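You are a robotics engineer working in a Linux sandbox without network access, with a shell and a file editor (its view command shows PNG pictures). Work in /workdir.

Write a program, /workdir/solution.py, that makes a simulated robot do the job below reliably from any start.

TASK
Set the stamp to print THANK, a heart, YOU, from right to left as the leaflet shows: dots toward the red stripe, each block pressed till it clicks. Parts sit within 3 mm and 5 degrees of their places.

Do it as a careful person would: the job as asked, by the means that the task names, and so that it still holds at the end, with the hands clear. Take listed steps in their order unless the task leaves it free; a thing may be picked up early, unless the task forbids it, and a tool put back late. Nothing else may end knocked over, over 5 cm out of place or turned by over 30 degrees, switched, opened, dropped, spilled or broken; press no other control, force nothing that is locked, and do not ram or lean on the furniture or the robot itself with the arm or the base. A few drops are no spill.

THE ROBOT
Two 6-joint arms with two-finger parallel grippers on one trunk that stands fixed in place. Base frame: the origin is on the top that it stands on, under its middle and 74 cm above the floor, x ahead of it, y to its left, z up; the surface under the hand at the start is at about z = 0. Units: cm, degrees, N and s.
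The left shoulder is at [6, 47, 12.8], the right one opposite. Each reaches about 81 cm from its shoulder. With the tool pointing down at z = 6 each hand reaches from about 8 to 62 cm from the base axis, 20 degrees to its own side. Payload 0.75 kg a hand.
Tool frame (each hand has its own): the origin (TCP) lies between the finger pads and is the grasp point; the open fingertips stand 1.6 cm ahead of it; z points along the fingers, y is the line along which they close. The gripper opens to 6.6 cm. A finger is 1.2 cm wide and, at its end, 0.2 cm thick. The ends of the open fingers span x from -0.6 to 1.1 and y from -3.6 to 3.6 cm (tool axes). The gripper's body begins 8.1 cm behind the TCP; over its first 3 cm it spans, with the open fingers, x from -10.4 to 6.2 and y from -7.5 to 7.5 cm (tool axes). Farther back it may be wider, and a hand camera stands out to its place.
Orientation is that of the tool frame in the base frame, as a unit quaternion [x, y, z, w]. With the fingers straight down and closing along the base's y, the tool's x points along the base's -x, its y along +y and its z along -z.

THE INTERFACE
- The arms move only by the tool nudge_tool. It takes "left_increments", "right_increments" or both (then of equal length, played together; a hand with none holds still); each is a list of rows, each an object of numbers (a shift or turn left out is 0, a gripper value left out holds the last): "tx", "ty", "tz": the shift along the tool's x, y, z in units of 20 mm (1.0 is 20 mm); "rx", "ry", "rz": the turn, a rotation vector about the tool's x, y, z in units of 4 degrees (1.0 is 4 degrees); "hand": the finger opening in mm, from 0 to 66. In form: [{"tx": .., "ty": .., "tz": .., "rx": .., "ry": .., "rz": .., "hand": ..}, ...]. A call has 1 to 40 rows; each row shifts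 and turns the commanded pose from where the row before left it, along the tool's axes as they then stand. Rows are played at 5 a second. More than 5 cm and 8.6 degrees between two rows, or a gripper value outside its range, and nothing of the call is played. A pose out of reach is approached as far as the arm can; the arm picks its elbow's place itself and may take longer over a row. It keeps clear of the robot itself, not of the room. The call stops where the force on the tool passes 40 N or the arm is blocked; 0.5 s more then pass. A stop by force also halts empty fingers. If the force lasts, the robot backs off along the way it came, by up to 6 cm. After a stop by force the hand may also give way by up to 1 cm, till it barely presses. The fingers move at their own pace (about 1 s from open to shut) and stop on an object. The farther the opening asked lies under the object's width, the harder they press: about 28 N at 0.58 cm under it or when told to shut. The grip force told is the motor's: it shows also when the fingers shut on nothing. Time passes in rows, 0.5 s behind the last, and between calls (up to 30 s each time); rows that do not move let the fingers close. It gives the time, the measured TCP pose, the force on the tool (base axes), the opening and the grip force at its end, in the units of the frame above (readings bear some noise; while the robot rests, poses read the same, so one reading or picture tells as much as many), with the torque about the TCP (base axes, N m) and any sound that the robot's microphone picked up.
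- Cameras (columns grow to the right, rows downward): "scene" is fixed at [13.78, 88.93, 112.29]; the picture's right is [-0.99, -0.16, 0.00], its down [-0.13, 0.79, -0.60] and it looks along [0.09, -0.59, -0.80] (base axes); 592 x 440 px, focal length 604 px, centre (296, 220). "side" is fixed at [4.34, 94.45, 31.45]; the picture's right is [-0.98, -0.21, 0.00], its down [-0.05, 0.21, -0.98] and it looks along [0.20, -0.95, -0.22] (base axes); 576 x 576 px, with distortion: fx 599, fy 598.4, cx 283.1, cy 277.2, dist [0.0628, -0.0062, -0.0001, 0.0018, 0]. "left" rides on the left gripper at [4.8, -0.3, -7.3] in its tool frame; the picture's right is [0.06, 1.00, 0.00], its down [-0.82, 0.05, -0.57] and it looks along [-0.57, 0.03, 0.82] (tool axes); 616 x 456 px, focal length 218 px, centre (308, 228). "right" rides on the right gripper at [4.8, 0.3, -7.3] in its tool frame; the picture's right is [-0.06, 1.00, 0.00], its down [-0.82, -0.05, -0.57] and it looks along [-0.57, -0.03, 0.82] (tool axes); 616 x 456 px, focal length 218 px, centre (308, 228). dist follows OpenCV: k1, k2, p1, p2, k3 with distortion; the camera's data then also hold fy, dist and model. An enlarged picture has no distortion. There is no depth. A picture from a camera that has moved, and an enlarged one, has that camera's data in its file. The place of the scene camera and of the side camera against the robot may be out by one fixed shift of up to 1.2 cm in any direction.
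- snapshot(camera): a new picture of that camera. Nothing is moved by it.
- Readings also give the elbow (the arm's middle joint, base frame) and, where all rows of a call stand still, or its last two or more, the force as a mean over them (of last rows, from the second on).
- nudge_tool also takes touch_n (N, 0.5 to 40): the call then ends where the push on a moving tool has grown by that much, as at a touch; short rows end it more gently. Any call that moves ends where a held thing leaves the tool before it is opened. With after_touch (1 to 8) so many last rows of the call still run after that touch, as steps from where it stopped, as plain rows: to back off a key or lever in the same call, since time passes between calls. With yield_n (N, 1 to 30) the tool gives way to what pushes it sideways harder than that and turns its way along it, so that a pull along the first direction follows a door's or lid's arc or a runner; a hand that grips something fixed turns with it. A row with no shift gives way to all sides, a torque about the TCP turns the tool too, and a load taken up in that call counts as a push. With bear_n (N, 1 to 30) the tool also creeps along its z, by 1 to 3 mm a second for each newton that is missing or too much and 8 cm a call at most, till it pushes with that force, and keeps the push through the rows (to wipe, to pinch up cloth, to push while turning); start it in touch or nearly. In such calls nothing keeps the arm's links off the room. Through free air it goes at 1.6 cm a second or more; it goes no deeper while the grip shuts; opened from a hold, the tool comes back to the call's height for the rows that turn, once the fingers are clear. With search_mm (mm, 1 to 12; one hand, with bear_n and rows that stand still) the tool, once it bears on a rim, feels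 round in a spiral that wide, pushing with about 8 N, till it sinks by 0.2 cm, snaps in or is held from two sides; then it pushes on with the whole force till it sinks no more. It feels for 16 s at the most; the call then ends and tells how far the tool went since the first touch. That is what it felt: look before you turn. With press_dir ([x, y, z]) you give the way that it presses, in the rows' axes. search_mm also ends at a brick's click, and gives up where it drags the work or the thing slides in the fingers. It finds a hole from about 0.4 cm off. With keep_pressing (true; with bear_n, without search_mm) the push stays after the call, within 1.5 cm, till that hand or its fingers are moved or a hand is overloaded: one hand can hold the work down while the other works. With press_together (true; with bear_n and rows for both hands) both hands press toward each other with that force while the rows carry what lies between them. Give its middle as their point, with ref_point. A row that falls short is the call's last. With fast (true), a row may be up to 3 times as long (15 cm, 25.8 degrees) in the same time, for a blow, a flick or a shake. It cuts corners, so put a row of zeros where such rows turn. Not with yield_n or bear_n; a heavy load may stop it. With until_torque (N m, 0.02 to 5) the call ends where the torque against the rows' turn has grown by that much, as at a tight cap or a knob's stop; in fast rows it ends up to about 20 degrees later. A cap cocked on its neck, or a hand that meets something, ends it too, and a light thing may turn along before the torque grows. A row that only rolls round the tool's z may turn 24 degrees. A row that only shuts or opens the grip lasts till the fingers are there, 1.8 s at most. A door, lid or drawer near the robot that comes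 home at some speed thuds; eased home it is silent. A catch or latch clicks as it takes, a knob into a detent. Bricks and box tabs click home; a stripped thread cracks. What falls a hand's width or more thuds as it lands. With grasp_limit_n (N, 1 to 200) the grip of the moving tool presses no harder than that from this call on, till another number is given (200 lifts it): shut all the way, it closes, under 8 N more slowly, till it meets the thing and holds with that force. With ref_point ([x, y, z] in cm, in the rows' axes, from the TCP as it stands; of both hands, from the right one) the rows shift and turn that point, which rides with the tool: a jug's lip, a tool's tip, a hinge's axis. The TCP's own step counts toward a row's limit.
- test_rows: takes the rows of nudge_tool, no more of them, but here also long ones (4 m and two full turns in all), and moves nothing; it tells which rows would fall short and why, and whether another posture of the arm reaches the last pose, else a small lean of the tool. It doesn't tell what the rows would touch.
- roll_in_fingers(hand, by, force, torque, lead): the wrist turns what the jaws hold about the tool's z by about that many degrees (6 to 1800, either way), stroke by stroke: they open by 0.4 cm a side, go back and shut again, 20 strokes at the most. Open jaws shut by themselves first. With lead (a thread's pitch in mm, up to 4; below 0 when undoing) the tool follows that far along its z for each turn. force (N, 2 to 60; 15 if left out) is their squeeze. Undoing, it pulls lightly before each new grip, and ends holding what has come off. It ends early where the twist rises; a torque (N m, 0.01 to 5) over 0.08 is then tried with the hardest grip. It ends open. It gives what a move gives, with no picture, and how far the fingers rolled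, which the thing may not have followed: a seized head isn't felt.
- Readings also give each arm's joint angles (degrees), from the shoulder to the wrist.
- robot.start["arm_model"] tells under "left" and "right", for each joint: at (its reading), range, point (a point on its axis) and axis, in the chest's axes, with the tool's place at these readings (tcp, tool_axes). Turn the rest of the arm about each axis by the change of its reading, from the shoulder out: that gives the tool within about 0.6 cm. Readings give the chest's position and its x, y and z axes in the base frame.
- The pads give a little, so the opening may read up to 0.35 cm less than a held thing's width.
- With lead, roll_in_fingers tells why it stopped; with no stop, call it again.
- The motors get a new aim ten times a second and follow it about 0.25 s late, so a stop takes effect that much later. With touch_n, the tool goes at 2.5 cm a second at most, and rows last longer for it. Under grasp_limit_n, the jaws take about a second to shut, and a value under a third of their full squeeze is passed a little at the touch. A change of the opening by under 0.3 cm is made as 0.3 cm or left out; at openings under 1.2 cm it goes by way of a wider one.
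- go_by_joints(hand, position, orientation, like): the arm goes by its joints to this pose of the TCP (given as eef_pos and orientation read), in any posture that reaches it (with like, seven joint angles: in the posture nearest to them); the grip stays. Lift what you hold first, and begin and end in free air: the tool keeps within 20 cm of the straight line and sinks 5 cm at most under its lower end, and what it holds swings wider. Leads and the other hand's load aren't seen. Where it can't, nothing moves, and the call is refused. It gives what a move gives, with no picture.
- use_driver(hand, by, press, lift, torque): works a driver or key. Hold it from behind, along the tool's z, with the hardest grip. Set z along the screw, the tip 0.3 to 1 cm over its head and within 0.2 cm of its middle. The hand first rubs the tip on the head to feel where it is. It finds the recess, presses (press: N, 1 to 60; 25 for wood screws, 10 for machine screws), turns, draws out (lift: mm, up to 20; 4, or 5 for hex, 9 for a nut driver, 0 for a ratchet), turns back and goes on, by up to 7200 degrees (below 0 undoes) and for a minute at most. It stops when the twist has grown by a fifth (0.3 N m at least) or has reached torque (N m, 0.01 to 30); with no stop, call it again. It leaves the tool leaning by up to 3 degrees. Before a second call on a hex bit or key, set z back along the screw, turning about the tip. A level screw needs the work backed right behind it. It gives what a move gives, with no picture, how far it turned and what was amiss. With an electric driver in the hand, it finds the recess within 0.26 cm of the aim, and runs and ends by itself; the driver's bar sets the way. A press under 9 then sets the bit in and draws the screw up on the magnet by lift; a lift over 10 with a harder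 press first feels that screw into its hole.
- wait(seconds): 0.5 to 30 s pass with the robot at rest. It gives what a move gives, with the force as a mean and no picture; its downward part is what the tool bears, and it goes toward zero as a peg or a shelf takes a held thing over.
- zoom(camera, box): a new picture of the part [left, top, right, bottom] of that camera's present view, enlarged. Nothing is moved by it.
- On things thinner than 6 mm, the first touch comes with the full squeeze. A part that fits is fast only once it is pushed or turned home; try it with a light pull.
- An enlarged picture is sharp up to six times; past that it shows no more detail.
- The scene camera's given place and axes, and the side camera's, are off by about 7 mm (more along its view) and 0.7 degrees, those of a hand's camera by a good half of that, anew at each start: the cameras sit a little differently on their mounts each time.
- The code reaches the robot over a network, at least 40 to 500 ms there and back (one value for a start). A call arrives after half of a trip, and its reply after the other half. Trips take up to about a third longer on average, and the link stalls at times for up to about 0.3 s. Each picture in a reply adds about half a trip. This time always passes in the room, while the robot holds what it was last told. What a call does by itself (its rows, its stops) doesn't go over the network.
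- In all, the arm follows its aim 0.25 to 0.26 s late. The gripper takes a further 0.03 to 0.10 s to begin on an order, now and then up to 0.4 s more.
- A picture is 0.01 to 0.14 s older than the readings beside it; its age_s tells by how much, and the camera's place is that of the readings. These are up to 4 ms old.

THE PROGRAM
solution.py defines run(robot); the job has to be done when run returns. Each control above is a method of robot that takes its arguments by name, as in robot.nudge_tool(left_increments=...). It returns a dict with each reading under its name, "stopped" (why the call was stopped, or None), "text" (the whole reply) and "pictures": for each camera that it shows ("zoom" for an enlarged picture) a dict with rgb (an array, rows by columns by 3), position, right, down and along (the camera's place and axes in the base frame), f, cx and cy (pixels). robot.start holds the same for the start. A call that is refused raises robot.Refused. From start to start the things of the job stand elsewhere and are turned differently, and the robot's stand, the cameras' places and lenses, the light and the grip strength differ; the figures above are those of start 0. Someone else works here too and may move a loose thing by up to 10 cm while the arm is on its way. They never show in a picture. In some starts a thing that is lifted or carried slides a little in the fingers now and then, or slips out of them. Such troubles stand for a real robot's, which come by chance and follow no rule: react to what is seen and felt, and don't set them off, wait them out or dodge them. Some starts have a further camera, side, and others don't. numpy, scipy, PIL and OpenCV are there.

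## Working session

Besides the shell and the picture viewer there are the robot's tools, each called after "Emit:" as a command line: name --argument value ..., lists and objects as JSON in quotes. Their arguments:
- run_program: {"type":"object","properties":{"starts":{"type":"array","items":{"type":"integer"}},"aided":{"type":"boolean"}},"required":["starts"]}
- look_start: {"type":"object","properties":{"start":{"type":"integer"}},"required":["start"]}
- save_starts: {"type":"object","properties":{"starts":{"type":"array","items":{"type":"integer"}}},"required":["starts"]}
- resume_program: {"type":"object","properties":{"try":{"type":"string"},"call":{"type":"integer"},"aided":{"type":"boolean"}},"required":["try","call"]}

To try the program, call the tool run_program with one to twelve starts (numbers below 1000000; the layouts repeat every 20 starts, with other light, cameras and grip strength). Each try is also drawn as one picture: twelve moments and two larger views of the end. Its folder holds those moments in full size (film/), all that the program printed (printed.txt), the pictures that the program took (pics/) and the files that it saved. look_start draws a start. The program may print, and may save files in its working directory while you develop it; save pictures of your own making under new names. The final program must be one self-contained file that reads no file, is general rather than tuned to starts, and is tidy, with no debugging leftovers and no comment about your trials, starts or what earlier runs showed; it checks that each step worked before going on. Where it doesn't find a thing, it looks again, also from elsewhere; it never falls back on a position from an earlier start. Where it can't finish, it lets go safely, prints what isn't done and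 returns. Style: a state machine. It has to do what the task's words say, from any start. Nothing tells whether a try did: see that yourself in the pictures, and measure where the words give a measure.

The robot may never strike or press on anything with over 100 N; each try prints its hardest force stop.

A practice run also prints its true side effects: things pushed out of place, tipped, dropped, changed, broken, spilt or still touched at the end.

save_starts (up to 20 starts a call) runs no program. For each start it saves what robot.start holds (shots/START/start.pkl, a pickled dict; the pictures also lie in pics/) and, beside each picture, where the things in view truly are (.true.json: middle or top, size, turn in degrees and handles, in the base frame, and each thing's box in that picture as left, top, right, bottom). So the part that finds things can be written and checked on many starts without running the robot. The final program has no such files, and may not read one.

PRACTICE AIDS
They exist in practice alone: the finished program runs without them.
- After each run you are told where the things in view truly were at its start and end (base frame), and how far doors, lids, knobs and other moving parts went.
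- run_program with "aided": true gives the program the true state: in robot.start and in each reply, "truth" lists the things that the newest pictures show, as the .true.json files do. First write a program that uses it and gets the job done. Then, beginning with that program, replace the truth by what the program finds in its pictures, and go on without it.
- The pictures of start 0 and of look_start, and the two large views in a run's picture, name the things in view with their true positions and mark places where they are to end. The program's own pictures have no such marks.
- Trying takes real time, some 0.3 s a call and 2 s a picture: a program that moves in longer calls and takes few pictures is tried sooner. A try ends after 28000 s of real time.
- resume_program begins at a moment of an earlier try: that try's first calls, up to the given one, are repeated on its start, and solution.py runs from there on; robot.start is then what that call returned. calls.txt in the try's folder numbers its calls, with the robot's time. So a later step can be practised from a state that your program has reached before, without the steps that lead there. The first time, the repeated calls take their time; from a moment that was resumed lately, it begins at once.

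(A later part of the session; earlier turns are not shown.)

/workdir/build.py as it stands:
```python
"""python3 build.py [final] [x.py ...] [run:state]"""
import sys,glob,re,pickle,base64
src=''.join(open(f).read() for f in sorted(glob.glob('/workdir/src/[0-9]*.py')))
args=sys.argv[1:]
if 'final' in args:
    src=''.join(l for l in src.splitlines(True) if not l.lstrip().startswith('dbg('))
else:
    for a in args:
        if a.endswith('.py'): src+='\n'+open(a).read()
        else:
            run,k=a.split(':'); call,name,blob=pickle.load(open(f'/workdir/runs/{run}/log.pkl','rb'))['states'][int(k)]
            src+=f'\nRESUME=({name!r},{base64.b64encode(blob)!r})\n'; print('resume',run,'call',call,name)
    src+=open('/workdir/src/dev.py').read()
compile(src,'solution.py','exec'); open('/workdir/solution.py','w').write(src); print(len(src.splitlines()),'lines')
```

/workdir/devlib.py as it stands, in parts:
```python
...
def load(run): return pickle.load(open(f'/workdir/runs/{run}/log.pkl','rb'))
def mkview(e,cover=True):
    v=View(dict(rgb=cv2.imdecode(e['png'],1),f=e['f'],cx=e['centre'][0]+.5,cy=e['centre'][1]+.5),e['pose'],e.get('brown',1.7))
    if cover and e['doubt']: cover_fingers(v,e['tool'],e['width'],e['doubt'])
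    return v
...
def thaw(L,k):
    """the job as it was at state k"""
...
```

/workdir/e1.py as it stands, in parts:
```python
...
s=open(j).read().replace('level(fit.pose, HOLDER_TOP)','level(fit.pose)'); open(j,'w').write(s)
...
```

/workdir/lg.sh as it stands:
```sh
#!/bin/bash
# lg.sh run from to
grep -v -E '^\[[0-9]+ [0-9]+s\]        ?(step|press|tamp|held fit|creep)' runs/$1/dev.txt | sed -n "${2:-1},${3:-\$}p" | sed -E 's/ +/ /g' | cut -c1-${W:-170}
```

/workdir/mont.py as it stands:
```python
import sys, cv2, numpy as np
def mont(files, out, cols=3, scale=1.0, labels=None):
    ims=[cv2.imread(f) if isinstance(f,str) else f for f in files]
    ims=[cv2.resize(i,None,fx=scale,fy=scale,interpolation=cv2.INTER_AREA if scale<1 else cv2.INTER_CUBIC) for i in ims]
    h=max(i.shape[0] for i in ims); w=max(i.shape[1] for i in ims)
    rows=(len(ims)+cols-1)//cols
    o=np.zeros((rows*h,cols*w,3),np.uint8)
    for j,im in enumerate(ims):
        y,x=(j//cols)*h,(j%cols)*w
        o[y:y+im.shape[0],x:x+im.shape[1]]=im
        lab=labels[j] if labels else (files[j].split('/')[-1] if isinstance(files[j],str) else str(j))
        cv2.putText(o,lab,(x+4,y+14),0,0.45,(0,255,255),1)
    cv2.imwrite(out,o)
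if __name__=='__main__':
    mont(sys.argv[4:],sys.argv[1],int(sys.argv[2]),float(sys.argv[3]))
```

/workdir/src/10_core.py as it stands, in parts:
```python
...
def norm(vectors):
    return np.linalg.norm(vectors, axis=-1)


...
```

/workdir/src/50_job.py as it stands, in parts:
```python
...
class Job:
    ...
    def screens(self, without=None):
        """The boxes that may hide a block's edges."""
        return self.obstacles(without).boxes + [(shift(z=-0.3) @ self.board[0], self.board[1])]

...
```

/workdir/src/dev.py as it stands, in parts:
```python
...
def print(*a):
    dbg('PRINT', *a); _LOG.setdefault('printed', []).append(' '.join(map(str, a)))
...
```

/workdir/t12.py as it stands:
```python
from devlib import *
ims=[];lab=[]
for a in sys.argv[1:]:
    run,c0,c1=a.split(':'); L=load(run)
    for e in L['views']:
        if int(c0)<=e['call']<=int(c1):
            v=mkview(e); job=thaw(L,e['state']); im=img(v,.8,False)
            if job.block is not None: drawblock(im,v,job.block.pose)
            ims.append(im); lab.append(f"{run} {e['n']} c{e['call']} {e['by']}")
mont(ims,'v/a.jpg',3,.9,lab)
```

```bash
cd /workdir; ./lg.sh 014_start30 | awk '/SET N/{f=1} f' | sed -n 31,110p | grep -v "==" | cut -c1-110; python3 t12.py 014_start22:663:699 014_start30:745:745 014_start30:762:765
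```

```text
[765 1271s] pick None right lean 52 2.4 4.4 2.8 goal [36.19 0.49 2.2 ]
[771 1286s] view 204 nothing at [27.22 -1.04 4.35]
[810 1356s] new block 0.72 [24.29 41.07 1.11]
[810 1356s] new block 0.53 [26.93 11.62 4.16]
[810 1356s] new block 0.5 [28.58 -7.39 1.44]
[810 1356s] new block 0.42 [26.88 40.41 1.17]
[813 1391s] view 217 nothing at [26.93 11.62 4.16]
[816 1398s] view 218 nothing at [26.93 11.62 4.16]
[819 1403s] view 219 None [24.55 41.02 1.16] [-1. -0.08 0. ] tilt 0 None
[819 1403s] pick None left lean 1 2.4 4.4 2.02 goal [37.84 36.51 1.7 ]
[822 1410s] view 220 nothing at [24.29 41.07 1.11]
[822 1410s] SETBACK plan no way to take the K block was found
[823 1413s] pick None left lean 0 2.4 4.4 1.87 goal [41.86 34.55 1.7 ]
[826 1416s] view 221 nothing at [24.55 41.02 1.16]
[826 1416s] pick None left lean 1 2.4 4.4 2.02 goal [39.84 36.53 1.7 ]
[829 1420s] view 222 nothing at [24.29 41.07 1.11]
[829 1420s] SETBACK plan no way to take the K block was found
[830 1423s] pick None left lean 15 2.4 4.4 2.08 goal [35.84 36.49 1.7 ]
[833 1427s] view 223 nothing at [24.55 41.02 1.16]
[833 1427s] pick None left lean 1 2.4 4.4 2.02 goal [39.88 32.53 1.7 ]
[836 1432s] view 224 nothing at [24.29 41.07 1.11]
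[836 1432s] SETBACK plan no way to take the K block was found
[837 1434s] pick None left lean 0 2.4 4.4 1.87 goal [43.9 30.57 1.7 ]
[840 1437s] view 225 nothing at [24.55 41.02 1.16]
[840 1437s] pick None right lean 52 2.4 4.4 2.8 goal [36.21 -1.51 2.2 ]
[845 1452s] view 226 nothing at [27.22 -1.04 4.35]
[845 1452s] pick None left lean 1 2.4 4.4 2.02 goal [43.84 36.57 1.7 ]
[851 1468s] view 227 nothing at [24.29 41.07 1.11]
[851 1468s] SETBACK plan no way to take the K block was found
[852 1470s] pick None left lean 15 2.4 4.4 2.08 goal [37.84 36.51 1.7 ]
[855 1474s] view 228 nothing at [24.55 41.02 1.16]
[864 1491s] pick None right lean 38 2.4 4.4 2.63 goal [36.17 2.49 2.2 ]
[869 1508s] view 232 nothing at [27.22 -1.04 4.35]
[869 1508s] pick None left lean 1 2.4 4.4 2.02 goal [43.88 32.57 1.7 ]
[874 1519s] view 233 nothing at [24.29 41.07 1.11]
```

View /workdir/v/a.jpg

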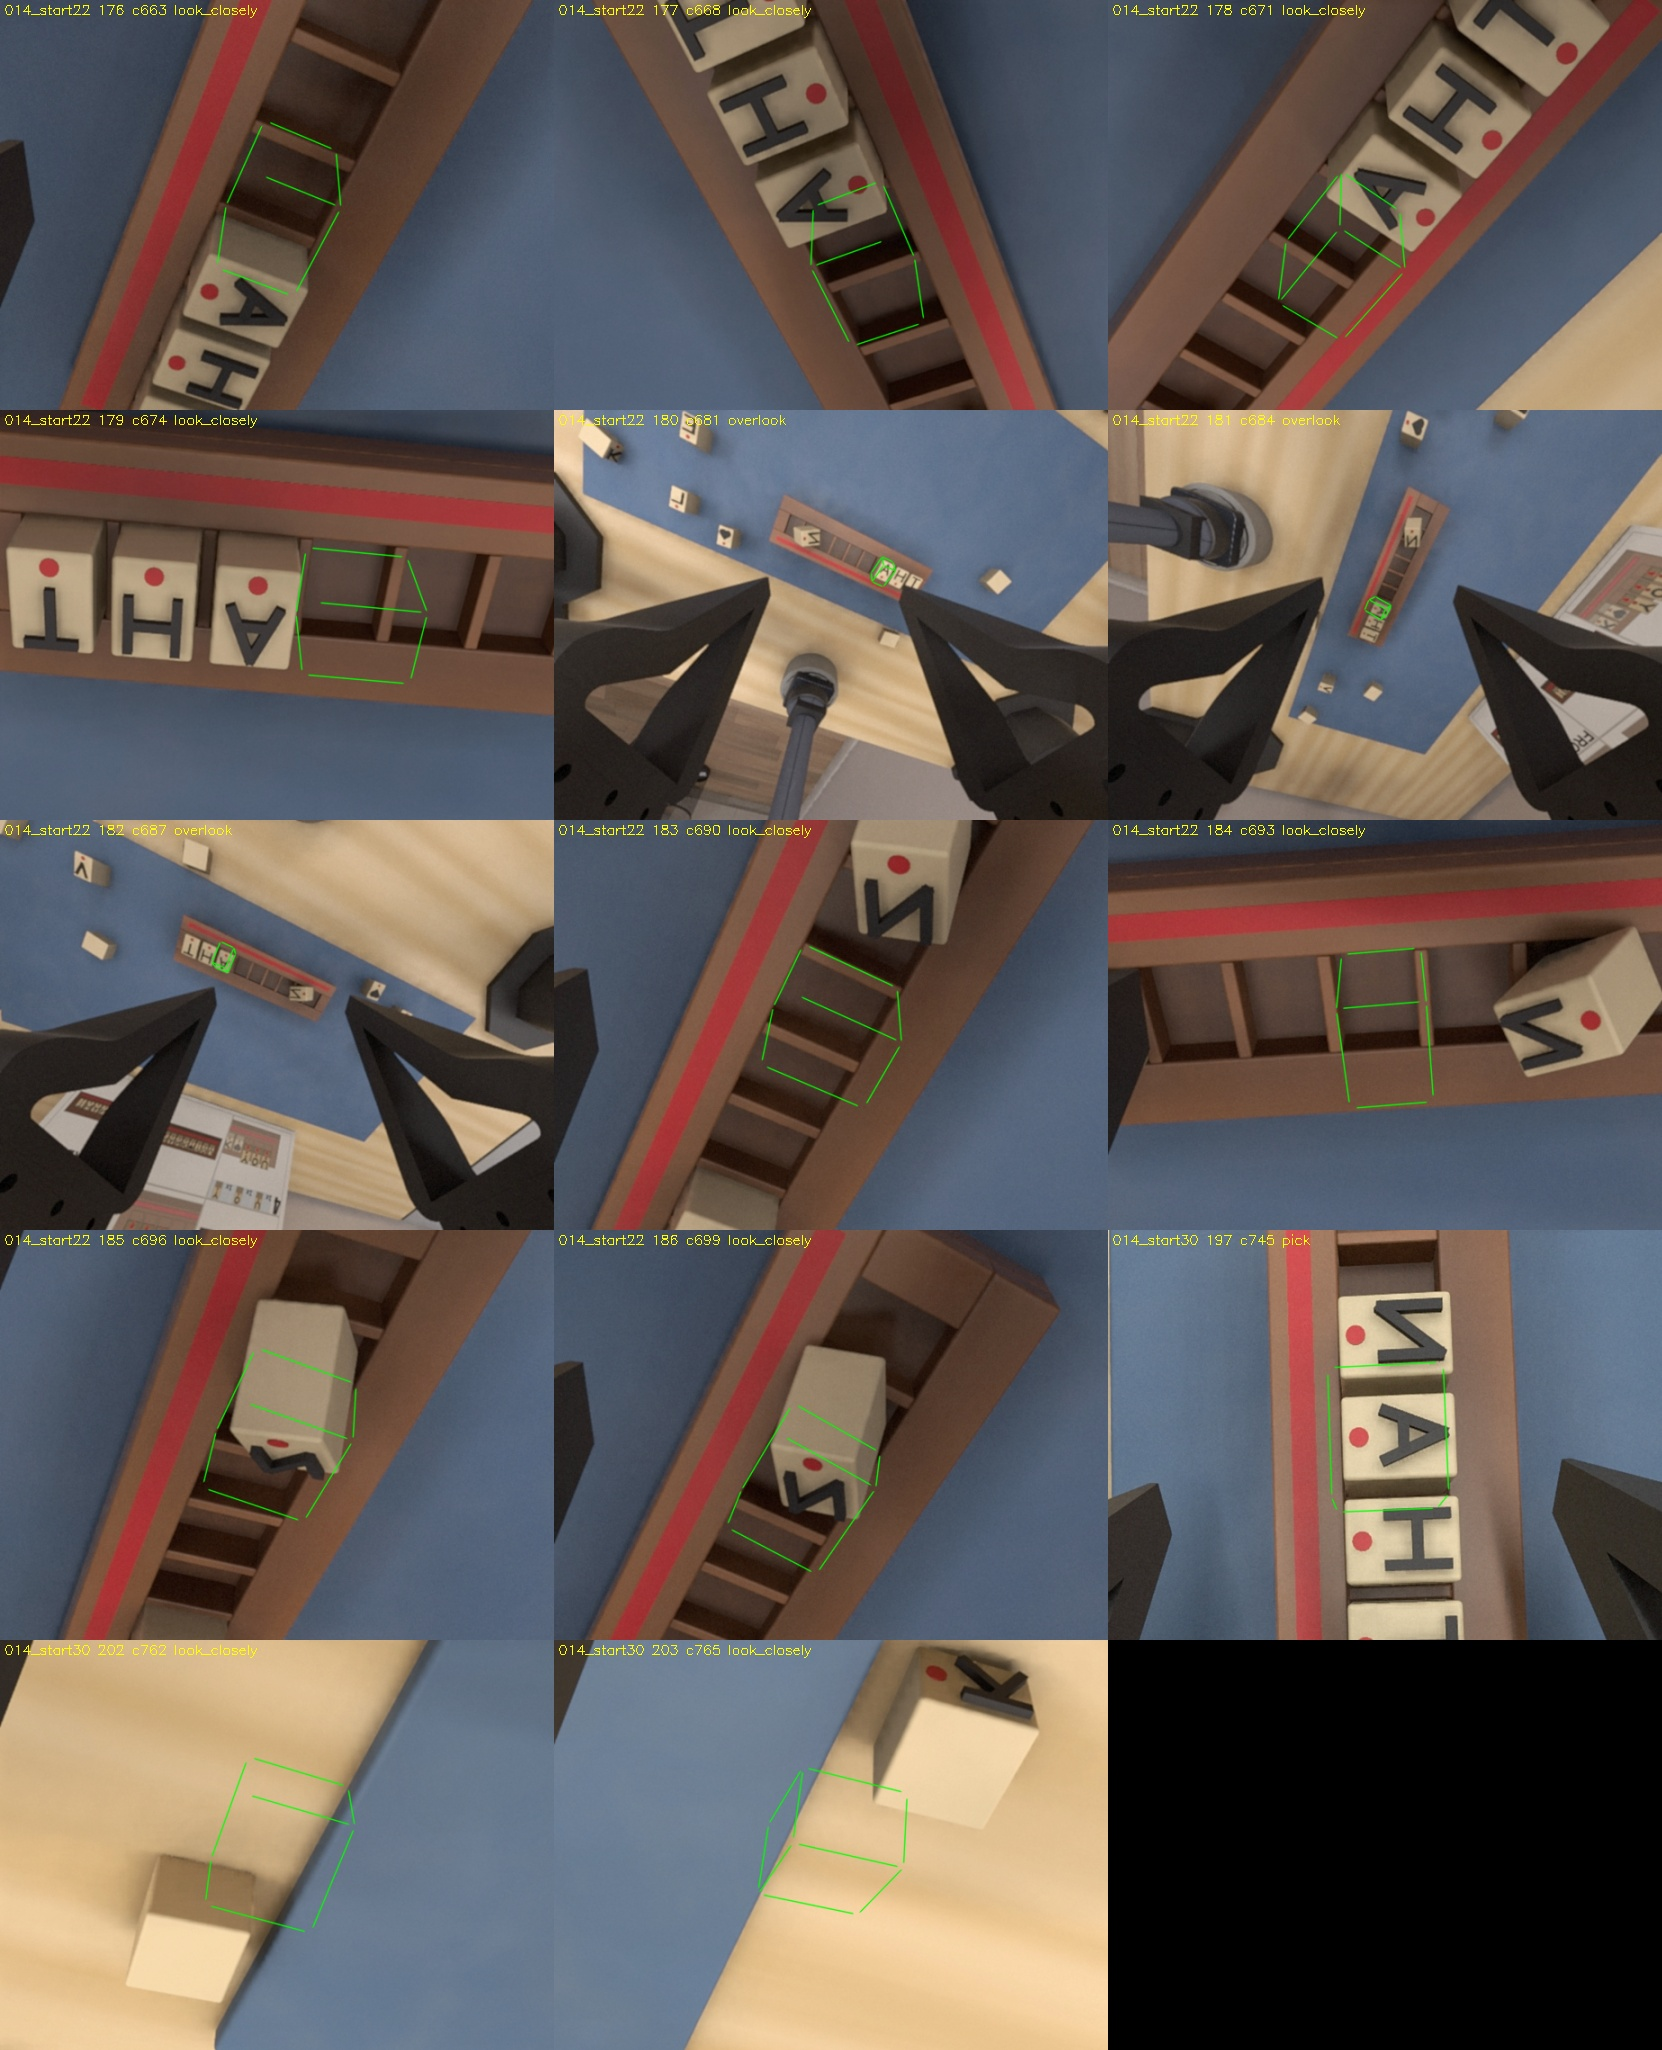

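```bash
cd /workdir
python3 - <<'E'
from devlib import *
L=load('014_start22'); print(list(L['views'][185]['truth'].values())[0]); print([t for k,t in L['views'][185]['truth'].items() if ' n ' in k])
E
cat > mkset.py <<'E'
"""collect close views of blocks -> /tmp/set.pkl"""
from devlib import *
import os,re
S=[]
for d in sorted(glob.glob('runs/01[2-9]_start*')):
    run=os.path.basename(d); L=load(run); txt=open(d+'/dev.txt').read()
    for m in re.finditer(r'   view (\d+) (nothing at|\S+) \[([^\]]*)\]',txt):
        e=L['views'][int(m[1])]; job=thaw(L,e['state']); at=np.array([float(x) for x in m[3].split()])
        # the aimed point: middle of the zoom on the plane of the block
        v=mkview(e); near=job.goal[:3,3] if e['by']=='put_down' else job.block.at
        if e['by']=='look_closely' and norm(near-at)>2.5: continue
        T=[np.array(t['middle_cm'] if 'middle_cm' in t else t['center_cm'] if 'center_cm' in t else t.get('middle',[99,99,99]),float) for k,t in e['truth'].items() if 'block' in k]
        S.append(dict(run=run,e={k:x for k,x in e.items() if k!='truth'},near=near,got=None if m[2]=='nothing at' else at,letter=m[2],T=np.array(T),
           floor=(job.holder,job.board),boxes=job.screens(job.block),expected=job.goal if e['by']=='put_down' else job.block.pose,home=job.home))
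pickle.dump(S,open('/tmp/set.pkl','wb')); print(len(S), sum(s['got'] is None for s in S))
E
python3 mkset.py
```

```text
{'name': 'letter a block', 'centre': [23.0, -1.4, 3.5], 'size': [1.8, 2.4, 3.0], 'yaw': -90.0, 'tilt': 0, 'foot_top_z': [2.0, 5.0]}
[{'name': 'letter n block', 'centre': [22.7, 9.6, 4.2], 'size': [1.8, 2.4, 3.0], 'yaw': -156.0, 'tilt': 30, 'foot_top_z': [2.2, 6.3]}]
2513 630
```

```bash
cd /workdir && ls && wc -l src/*.py && cat build.py ed.py
```

```text
body.py
build.py
cal005.pkl
calls.py
devlib.py
e1.py
e2.py
e3.py
ed.py
fits005.pkl
inject.py
lg.sh
mkset.py
mont.py
moved.py
pics
runs
shots
show.py
solution.py
src
start0
steps.py
summ.sh
t1.py
t10.py
t11.py
t12.py
t13.py
t14.py
t15.py
t2.py
t3.py
t4.out
t4.py
t5.py
t6.py
t7.py
t8.py
t9.py
v
v0.py
x1.py
x2.py
x3.py
x4.py
xlib.py
  327 src/10_core.py
  312 src/20_blocks.py
  405 src/30_arm.py
   95 src/40_plan.py
  696 src/50_job.py
   79 src/dev.py
 1914 total
"""python3 build.py [final] [x.py ...] [run:state]"""
import sys,glob,re,pickle,base64
src=''.join(open(f).read() for f in sorted(glob.glob('/workdir/src/[0-9]*.py')))
args=sys.argv[1:]
if 'final' in args:
    src=''.join(l for l in src.splitlines(True) if not l.lstrip().startswith('dbg('))
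else:
    for a in args:
        if a.endswith('.py'): src+='\n'+open(a).read()
        else:
            run,k=a.split(':'); call,name,blob=pickle.load(open(f'/workdir/runs/{run}/log.pkl','rb'))['states'][int(k)]
            src+=f'\nRESUME=({name!r},{base64.b64encode(blob)!r})\n'; print('resume',run,'call',call,name)
    src+=open('/workdir/src/dev.py').read()
compile(src,'solution.py','exec'); open('/workdir/solution.py','w').write(src); print(len(src.splitlines()),'lines')
c,b,a,p,j=['src/10_core.py','src/20_blocks.py','src/30_arm.py','src/40_plan.py','src/50_job.py']
def sub(path, old, new, count=1):
    s=open(path).read(); assert s.count(old)>=1, (path, old); open(path,'w').write(s.replace(old,new) if count==0 else s.replace(old,new,count))
def between(path, start, end, new):
    s=open(path).read(); i=s.index(start); k=s.index(end,i+len(start)) if end else len(s); open(path,'w').write(s[:i]+new+s[k:])
```

```bash
cd /workdir && cat src/10_core.py
```

```text
"""Sets the type of a stamp: THANK, a heart, YOU, from right to left, dots toward the red stripe.

The arms are calibrated against their own fingers and the holder. Each block is then found and
read with the hand cameras, stood up if it lies, lined up with its pocket by sight and pressed
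home. Lengths are in cm, angles in radians, and poses are 4 x 4 matrices in the base frame.
"""
from collections import namedtuple
from itertools import combinations, islice, product

import cv2
import numpy as np
from scipy.optimize import least_squares
from scipy.spatial.transform import Rotation

MESSAGE = ("T", "H", "A", "N", "K", "heart", "Y", "O", "U")

# A block's axes: x across its thin side, y from the dot to the letter's head, z out of the letter.
BLOCK = np.array([0.9, 1.2, 1.4])  # half sizes
RELIEF = 0.2
# The holder's axes lie in its top: x toward the first pocket, y away from the stripe, z up.
HOLDER = np.array([11.2, 3.0, 1.1])
POCKET = np.array([0.94, 1.24])
POCKET_DEPTH = 1.0
PITCH = 2.2
BOARD_TOP = 0.8
HOLDER_TOP = BOARD_TOP + 2 * HOLDER[2]

DEG = np.pi / 180
X, Y, Z = np.eye(3)


# ---------------------------------------------------------------- geometry

def turn(vector):
    return cv2.Rodrigues(np.array(vector, float))[0]


def turn_of(matrix):
    return Rotation.from_matrix(matrix[:3, :3]).as_rotvec()


def pose(axes=np.eye(3), at=(0, 0, 0)):
    result = np.eye(4)
    result[:3, :3], result[:3, 3] = axes, at
    return result


def shift(x=0.0, y=0.0, z=0.0):
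    return pose(at=(x, y, z))


def inverse(frame):
    return pose(frame[:3, :3].T, -frame[:3, :3].T @ frame[:3, 3])


def carry(frame, points):
    return np.asarray(points, float) @ frame[:3, :3].T + frame[:3, 3]


def norm(vectors):
    return np.linalg.norm(vectors, axis=-1)


def unit(vectors):
    return vectors / (norm(vectors)[..., None] + 1e-12)


def wrap(angle):
    return (angle + np.pi) % (2 * np.pi) - np.pi


def heading(angle):
    return np.array([np.cos(angle), np.sin(angle), 0.0])


def gap(a, b):
    """The distance and the angle between two poses."""
    return norm(a[:3, 3] - b[:3, 3]), norm(turn_of(a[:3, :3].T @ b[:3, :3]))


def box_distance(points, frame, half):
    beyond = np.abs((points - frame[:3, 3]) @ frame[:3, :3]) - half
    return norm(np.maximum(beyond, 0)) + np.minimum(beyond.max(-1), 0)


def rod_distance(points, a, b, radius):
    a, b = np.asarray(a, float), np.asarray(b, float)
    share = np.clip((points - a) @ (b - a) / ((b - a) @ (b - a)), 0, 1)
    return norm(points - a - share[..., None] * (b - a)) - radius


def box_hides(eye, points, frame, half):
    """Whether the box lies between the eye and each of the points."""
    start = (eye - frame[:3, 3]) @ frame[:3, :3]
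    rays = (points - eye) @ frame[:3, :3] + 1e-9
    low, high = (-half - start) / rays, (half - start) / rays
    enters, leaves = np.minimum(low, high).max(-1), np.maximum(low, high).min(-1)
    return (enters < leaves) & (enters < 1) & (leaves > 0)


# ---------------------------------------------------------------- pictures and edge fitting

def blurred(image, sigma):
    return cv2.GaussianBlur(image.astype(np.float32), (0, 0), sigma)


def camera_pose(picture):
    u, _, vt = np.linalg.svd(np.column_stack([picture["right"], picture["down"], picture["along"]]))
    return pose(u @ vt, picture["position"])


class View:
    """A picture, the pose of its camera, and a mask of what the hand's own fingers leave free."""

    def __init__(self, picture, frame, brown=1.7):
        self.rgb = picture["rgb"].astype(np.float32)
        self.pose = frame
        self.brown = brown  # the holder's red over its green, to this camera
        self.f = picture["f"]
        self.centre = np.array([picture["cx"], picture["cy"]]) - 0.5
        self.size = np.array(self.rgb.shape[1::-1])
        self.free = np.ones(self.rgb.shape[:2], np.uint8)

    @property
    def eye(self):
        return self.pose[:3, 3]

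    def project(self, points):
        local = (np.asarray(points, float) - self.eye) @ self.pose[:3, :3]
        return self.centre + self.f * local[..., :2] / np.maximum(local[..., 2:], 1e-3)

    def on_plane(self, pixels, height):
        flat = (np.asarray(pixels, float) - self.centre) / self.f
        rays = flat @ self.pose[:3, :2].T + self.pose[:3, 2]
        return self.eye + rays * (height - self.eye[2]) / np.minimum(rays[..., 2:], -1e-3)

    def sample(self, pixels, image=None):
        image = self.rgb if image is None else image
        where = pixels.reshape(len(pixels), -1, 2).astype(np.float32)
        values = cv2.remap(image, where, None, cv2.INTER_LINEAR, borderMode=cv2.BORDER_REPLICATE)
        return values.reshape(pixels.shape[:-1] + image.shape[2:])

    def shows(self, pixels, margin=2):
        inside = ((pixels >= margin) & (pixels <= self.size - 1 - margin)).all(-1)
        index = np.clip(pixels, 0, self.size - 1).astype(int)
        return inside & (self.free[index[..., 1], index[..., 0]] > 0)

    def cover(self, corners):
        outline = cv2.convexHull(np.clip(self.project(corners), -2e4, 2e4).astype(np.int32))
        cv2.fillConvexPoly(self.free, outline, 0)


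# An edge runs from a to b. Crossing it toward `out`, the colour changes as `tint` says.
Edge = namedtuple("Edge", "a b out tint")
Fit = namedtuple("Fit", "pose share count weight")
ANY_CHANGE, LESS_RED, BLUER, DARKER, BRIGHTER = (0, 0, 0), (-1, 1, 0), (-1, 0, 1), (-0.5, -0.3, -0.2), (0.2, 0.3, 0.5)


def edge_points(edges, spacing):
    a, b, out, tint = (np.array(column, float) for column in zip(*edges))
    counts = np.maximum(4, norm(b - a) / spacing).astype(int)
    which = np.repeat(np.arange(len(edges)), counts)
    share = np.concatenate([(np.arange(n) + 0.5) / n for n in counts])[:, None]
    return a[which] + share * (b - a)[which], unit(b - a)[which], out[which], tint[which]


def find_edges(view, pixels, normals, tints, reach):
    """Where the colour changes most as expected along each normal, and whether it does at all."""
    steps = np.arange(-reach - 1, reach + 1.01, 0.5)
    lines = pixels[:, None] + steps[:, None] * normals[:, None]
    sideways = 1.5 * normals[:, None, ::-1] * (1, -1)
    profile = sum(view.sample(lines + k * sideways) for k in (-1, 0, 1)) / 3
    level = (profile[:, 4:] + profile[:, :-4]) / 2 if reach >= 8 else profile.mean(1, keepdims=True)
    change = (profile[:, 4:] - profile[:, :-4]) / (level + 10)
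    strength = np.where(tints.any(1)[:, None], (change * tints[:, None]).sum(2), 2 * norm(change))
    best = strength.argmax(1)
    inner = np.clip(best, 1, strength.shape[1] - 2)
    before, peak, after = (strength[np.arange(len(best)), inner + k] for k in (-1, 0, 1))
    offsets = steps[2:-2][inner] + 0.25 * (before - after) / np.minimum(before - 2 * peak + after, -1e-6)
    return pixels + offsets[:, None] * normals, (best == inner) & (peak > 0.12)


def fit_edges(view, frame, outline, reaches, spacing, boxes=(), trust=(np.inf,) * 3):
    """Moves a thing's pose till its edges lie on those in the picture.

    outline(eye, reach) lists the edges to use, boxes may hide some of them, and trust tells how
    far the given pose may be out (tilt, turn about the upright, distance).
    """
    guess, pull = frame, np.repeat(1 / np.square(trust), (2, 1, 3))
    fit = Fit(frame, 0.0, 0, np.zeros((6, 6)))
    for reach in reaches:
        points, along, out, tints = edge_points(outline(carry(inverse(frame), view.eye), reach), spacing)
        placed = carry(frame, points)
        pixels = view.project(placed)
        seen = view.shows(pixels)
        for box in boxes:
            seen &= ~box_hides(view.eye, placed, *box)
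        if seen.sum() < 12:
            return Fit(frame, 0.0, 0, fit.weight)
        points, pixels = points[seen], pixels[seen]
        normals = unit(view.project(carry(frame, points + 0.01 * along[seen])) - pixels)[:, ::-1] * (1, -1)
        outward = view.project(carry(frame, points + 0.01 * out[seen])) - pixels
        normals *= np.where((outward * normals).sum(1) < 0, -1, 1)[:, None]
        found, good = find_edges(view, pixels, normals, tints[seen], reach)
        good &= view.shows(found)
        points, found, normals = points[good], found[good], normals[good]
        for step in range(6):
            placed = carry(frame, points)
            local = (placed - view.eye) @ view.pose[:3, :3]
            errors = ((view.project(placed) - found) * normals).sum(1)
            slopes = np.column_stack([normals, -(normals * local[:, :2]).sum(1) / local[:, 2]])
            slopes = view.f / local[:, 2:] * slopes @ view.pose[:3, :3].T
            slopes = np.hstack([np.cross(placed - frame[:3, 3], slopes), slopes])
            scale = max(0.7, reach / (2 + step))
            weights = 1 / (1 + (errors / scale) ** 2) ** 2 / (3 * scale) ** 2
            weight = slopes.T @ (slopes * weights[:, None])
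            strayed = np.r_[turn_of(frame @ inverse(guess)), frame[:3, 3] - guess[:3, 3]]
            move = -np.linalg.solve(weight + np.diag(pull + np.repeat([30, 0.1], 3)),
                                    slopes.T @ (weights * errors) + pull * strayed)
            frame = pose(turn(move[:3]) @ frame[:3, :3], frame[:3, 3] + move[3:])
        count = int((np.abs(errors) < 1.2).sum())
        fit = Fit(frame, count / seen.sum(), count, weight)
    return fit


# ---------------------------------------------------------------- the fingers, as a hand camera sees them

FINGERTIP = 1.55


def finger_section(width, side, back, grow=0.0):
    """The corners of a finger's cross section, so far back from its tip, in the tool's axes."""
    xs = (0.855 + 0.21 * back + grow, -0.155 - 0.352 * back - grow)
    ys = (width / 2 + 0.1 * back - grow, width / 2 + 0.16 + 0.422 * back + grow)
    return np.array([(x, side * y, FINGERTIP - back + grow) for x, y in product(xs, ys)])


def finger_outline(width):
    edges = []
    for side in (-1, 1):
        tip, root = finger_section(width, side, 0), finger_section(width, side, 2.5)
        edges += [Edge(tip[0], tip[2], -side * Y, BRIGHTER), Edge(tip[2], root[2], -side * Y, BRIGHTER),
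                  Edge(tip[1], root[1], Z, BRIGHTER)]
    return lambda eye, reach: edges


def cover_fingers(view, tool, width, grow):
    for side in (-1, 1):
        blade = [finger_section(width, side, back, grow) for back in (0, 6.3)]
        root = [(x, side * (width / 2 + y), z) for x, y, z in product((-2.2, 2.4), (0.4, 3.6), (-3.4, -6))]
        view.cover(carry(tool, np.vstack(blade)))
        view.cover(carry(tool, root))


# ---------------------------------------------------------------- the holder

def pocket_pose(holder, index):
    """The middle of a pocket's mouth."""
    return holder @ shift(x=(len(MESSAGE) // 2 - index) * PITCH)


def holder_box(holder):
    return holder @ shift(z=-HOLDER[2]), HOLDER


def holder_outline(eye, reach):
    """The stripe and the rim; the pockets, which all look alike, only once the pose is near."""
    length, width, _ = HOLDER
    edges = []
    for side in (-1, 1):
        y, x = -2.2 + 0.3 * side, 10.47 * side
        edges += [Edge((-10.4, y, 0.04), (10.4, y, 0.04), side * Y, LESS_RED),
                  Edge((x, -2.5, 0.04), (x, -1.9, 0.04), side * X, LESS_RED)]
        if side * eye[1] < width:
            edges.append(Edge((-length, side * width, 0), (length, side * width, 0), side * Y, BLUER))
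        if side * eye[0] < length:
            edges.append(Edge((side * length, -width, 0), (side * length, width, 0), side * X, BLUER))
        if reach < 8:
            for index in range(len(MESSAGE)):
                middle = pocket_pose(np.eye(4), index)[0, 3]
                x, y = middle + side * POCKET[0], side * POCKET[1]
                edges += [Edge((x, -1.1, 0), (x, 1.1, 0), -side * X, DARKER),
                          Edge((middle - 0.8, y, 0), (middle + 0.8, y, 0), -side * Y, DARKER)]
    return edges


def fit_holder(view, guess, boxes=(), reaches=(24, 14, 8, 5, 3, 2), trust=(8 * DEG, 8 * DEG, 3)):
    return fit_edges(view, guess, holder_outline, reaches, 0.3, boxes, trust)


def find_holder(view, boxes=()):
    """The holder, found by its red stripe, or None."""
    red, green, blue = np.moveaxis(blurred(view.rgb, 0.7) + 6, 2, 0)
    mask = (red > 2 * green) & (blue > 0.7 * green) & (red > 45) & (view.free > 0)
    count, labels = cv2.connectedComponents(mask.astype(np.uint8))
    fits = []
    for label in range(1, count):
        pixels = np.argwhere(labels == label)[:, ::-1]
        if len(pixels) < 30:
            continue
        points = view.on_plane(pixels, HOLDER_TOP)[:, :2]
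        along = np.linalg.eigh(np.cov(points.T))[1][:, 1]
        spread = (points - points.mean(0)) @ along
        if not 16 < np.ptp(spread) < 27:
            continue
        middle = points.mean(0) + along * (spread.max() + spread.min()) / 2
        for yaw in np.arctan2(along[1], along[0]) + np.array([0, np.pi]):
            guess = pose(turn(yaw * Z), (*middle, HOLDER_TOP)) @ shift(y=2.2)
            fits += [fit_holder(view, guess @ shift(x=slide), boxes, (12, 8, 5, 3, 2)) for slide in (0, -1, 1)]
    return best_holder(fits, boxes)


def best_holder(fits, boxes):
    """The best of the fits that are good enough, where these boxes hide a part of the holder, or None."""
    good = [fit for fit in fits if fit.share > 0.65 and fit.count > 200 - 13 * len(boxes)]
    return max(good, key=lambda fit: fit.count, default=None)


def brownness(view, holder):
    pixels = view.project(carry(holder, [(x, y, 0) for x, y in product(range(-10, 11), (-1.6, 1.7, 2.2, 2.6))]))
    red, green, _ = (view.sample(pixels, blurred(view.rgb, 0.7)) + 3)[view.shows(pixels)].T
    return np.median(red / green)


def level(holder):
    """The holder's pose laid flat on the board."""
    return pose(turn(np.arctan2(holder[1, 0], holder[0, 0]) * Z), (*holder[:2, 3], HOLDER_TOP))
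```

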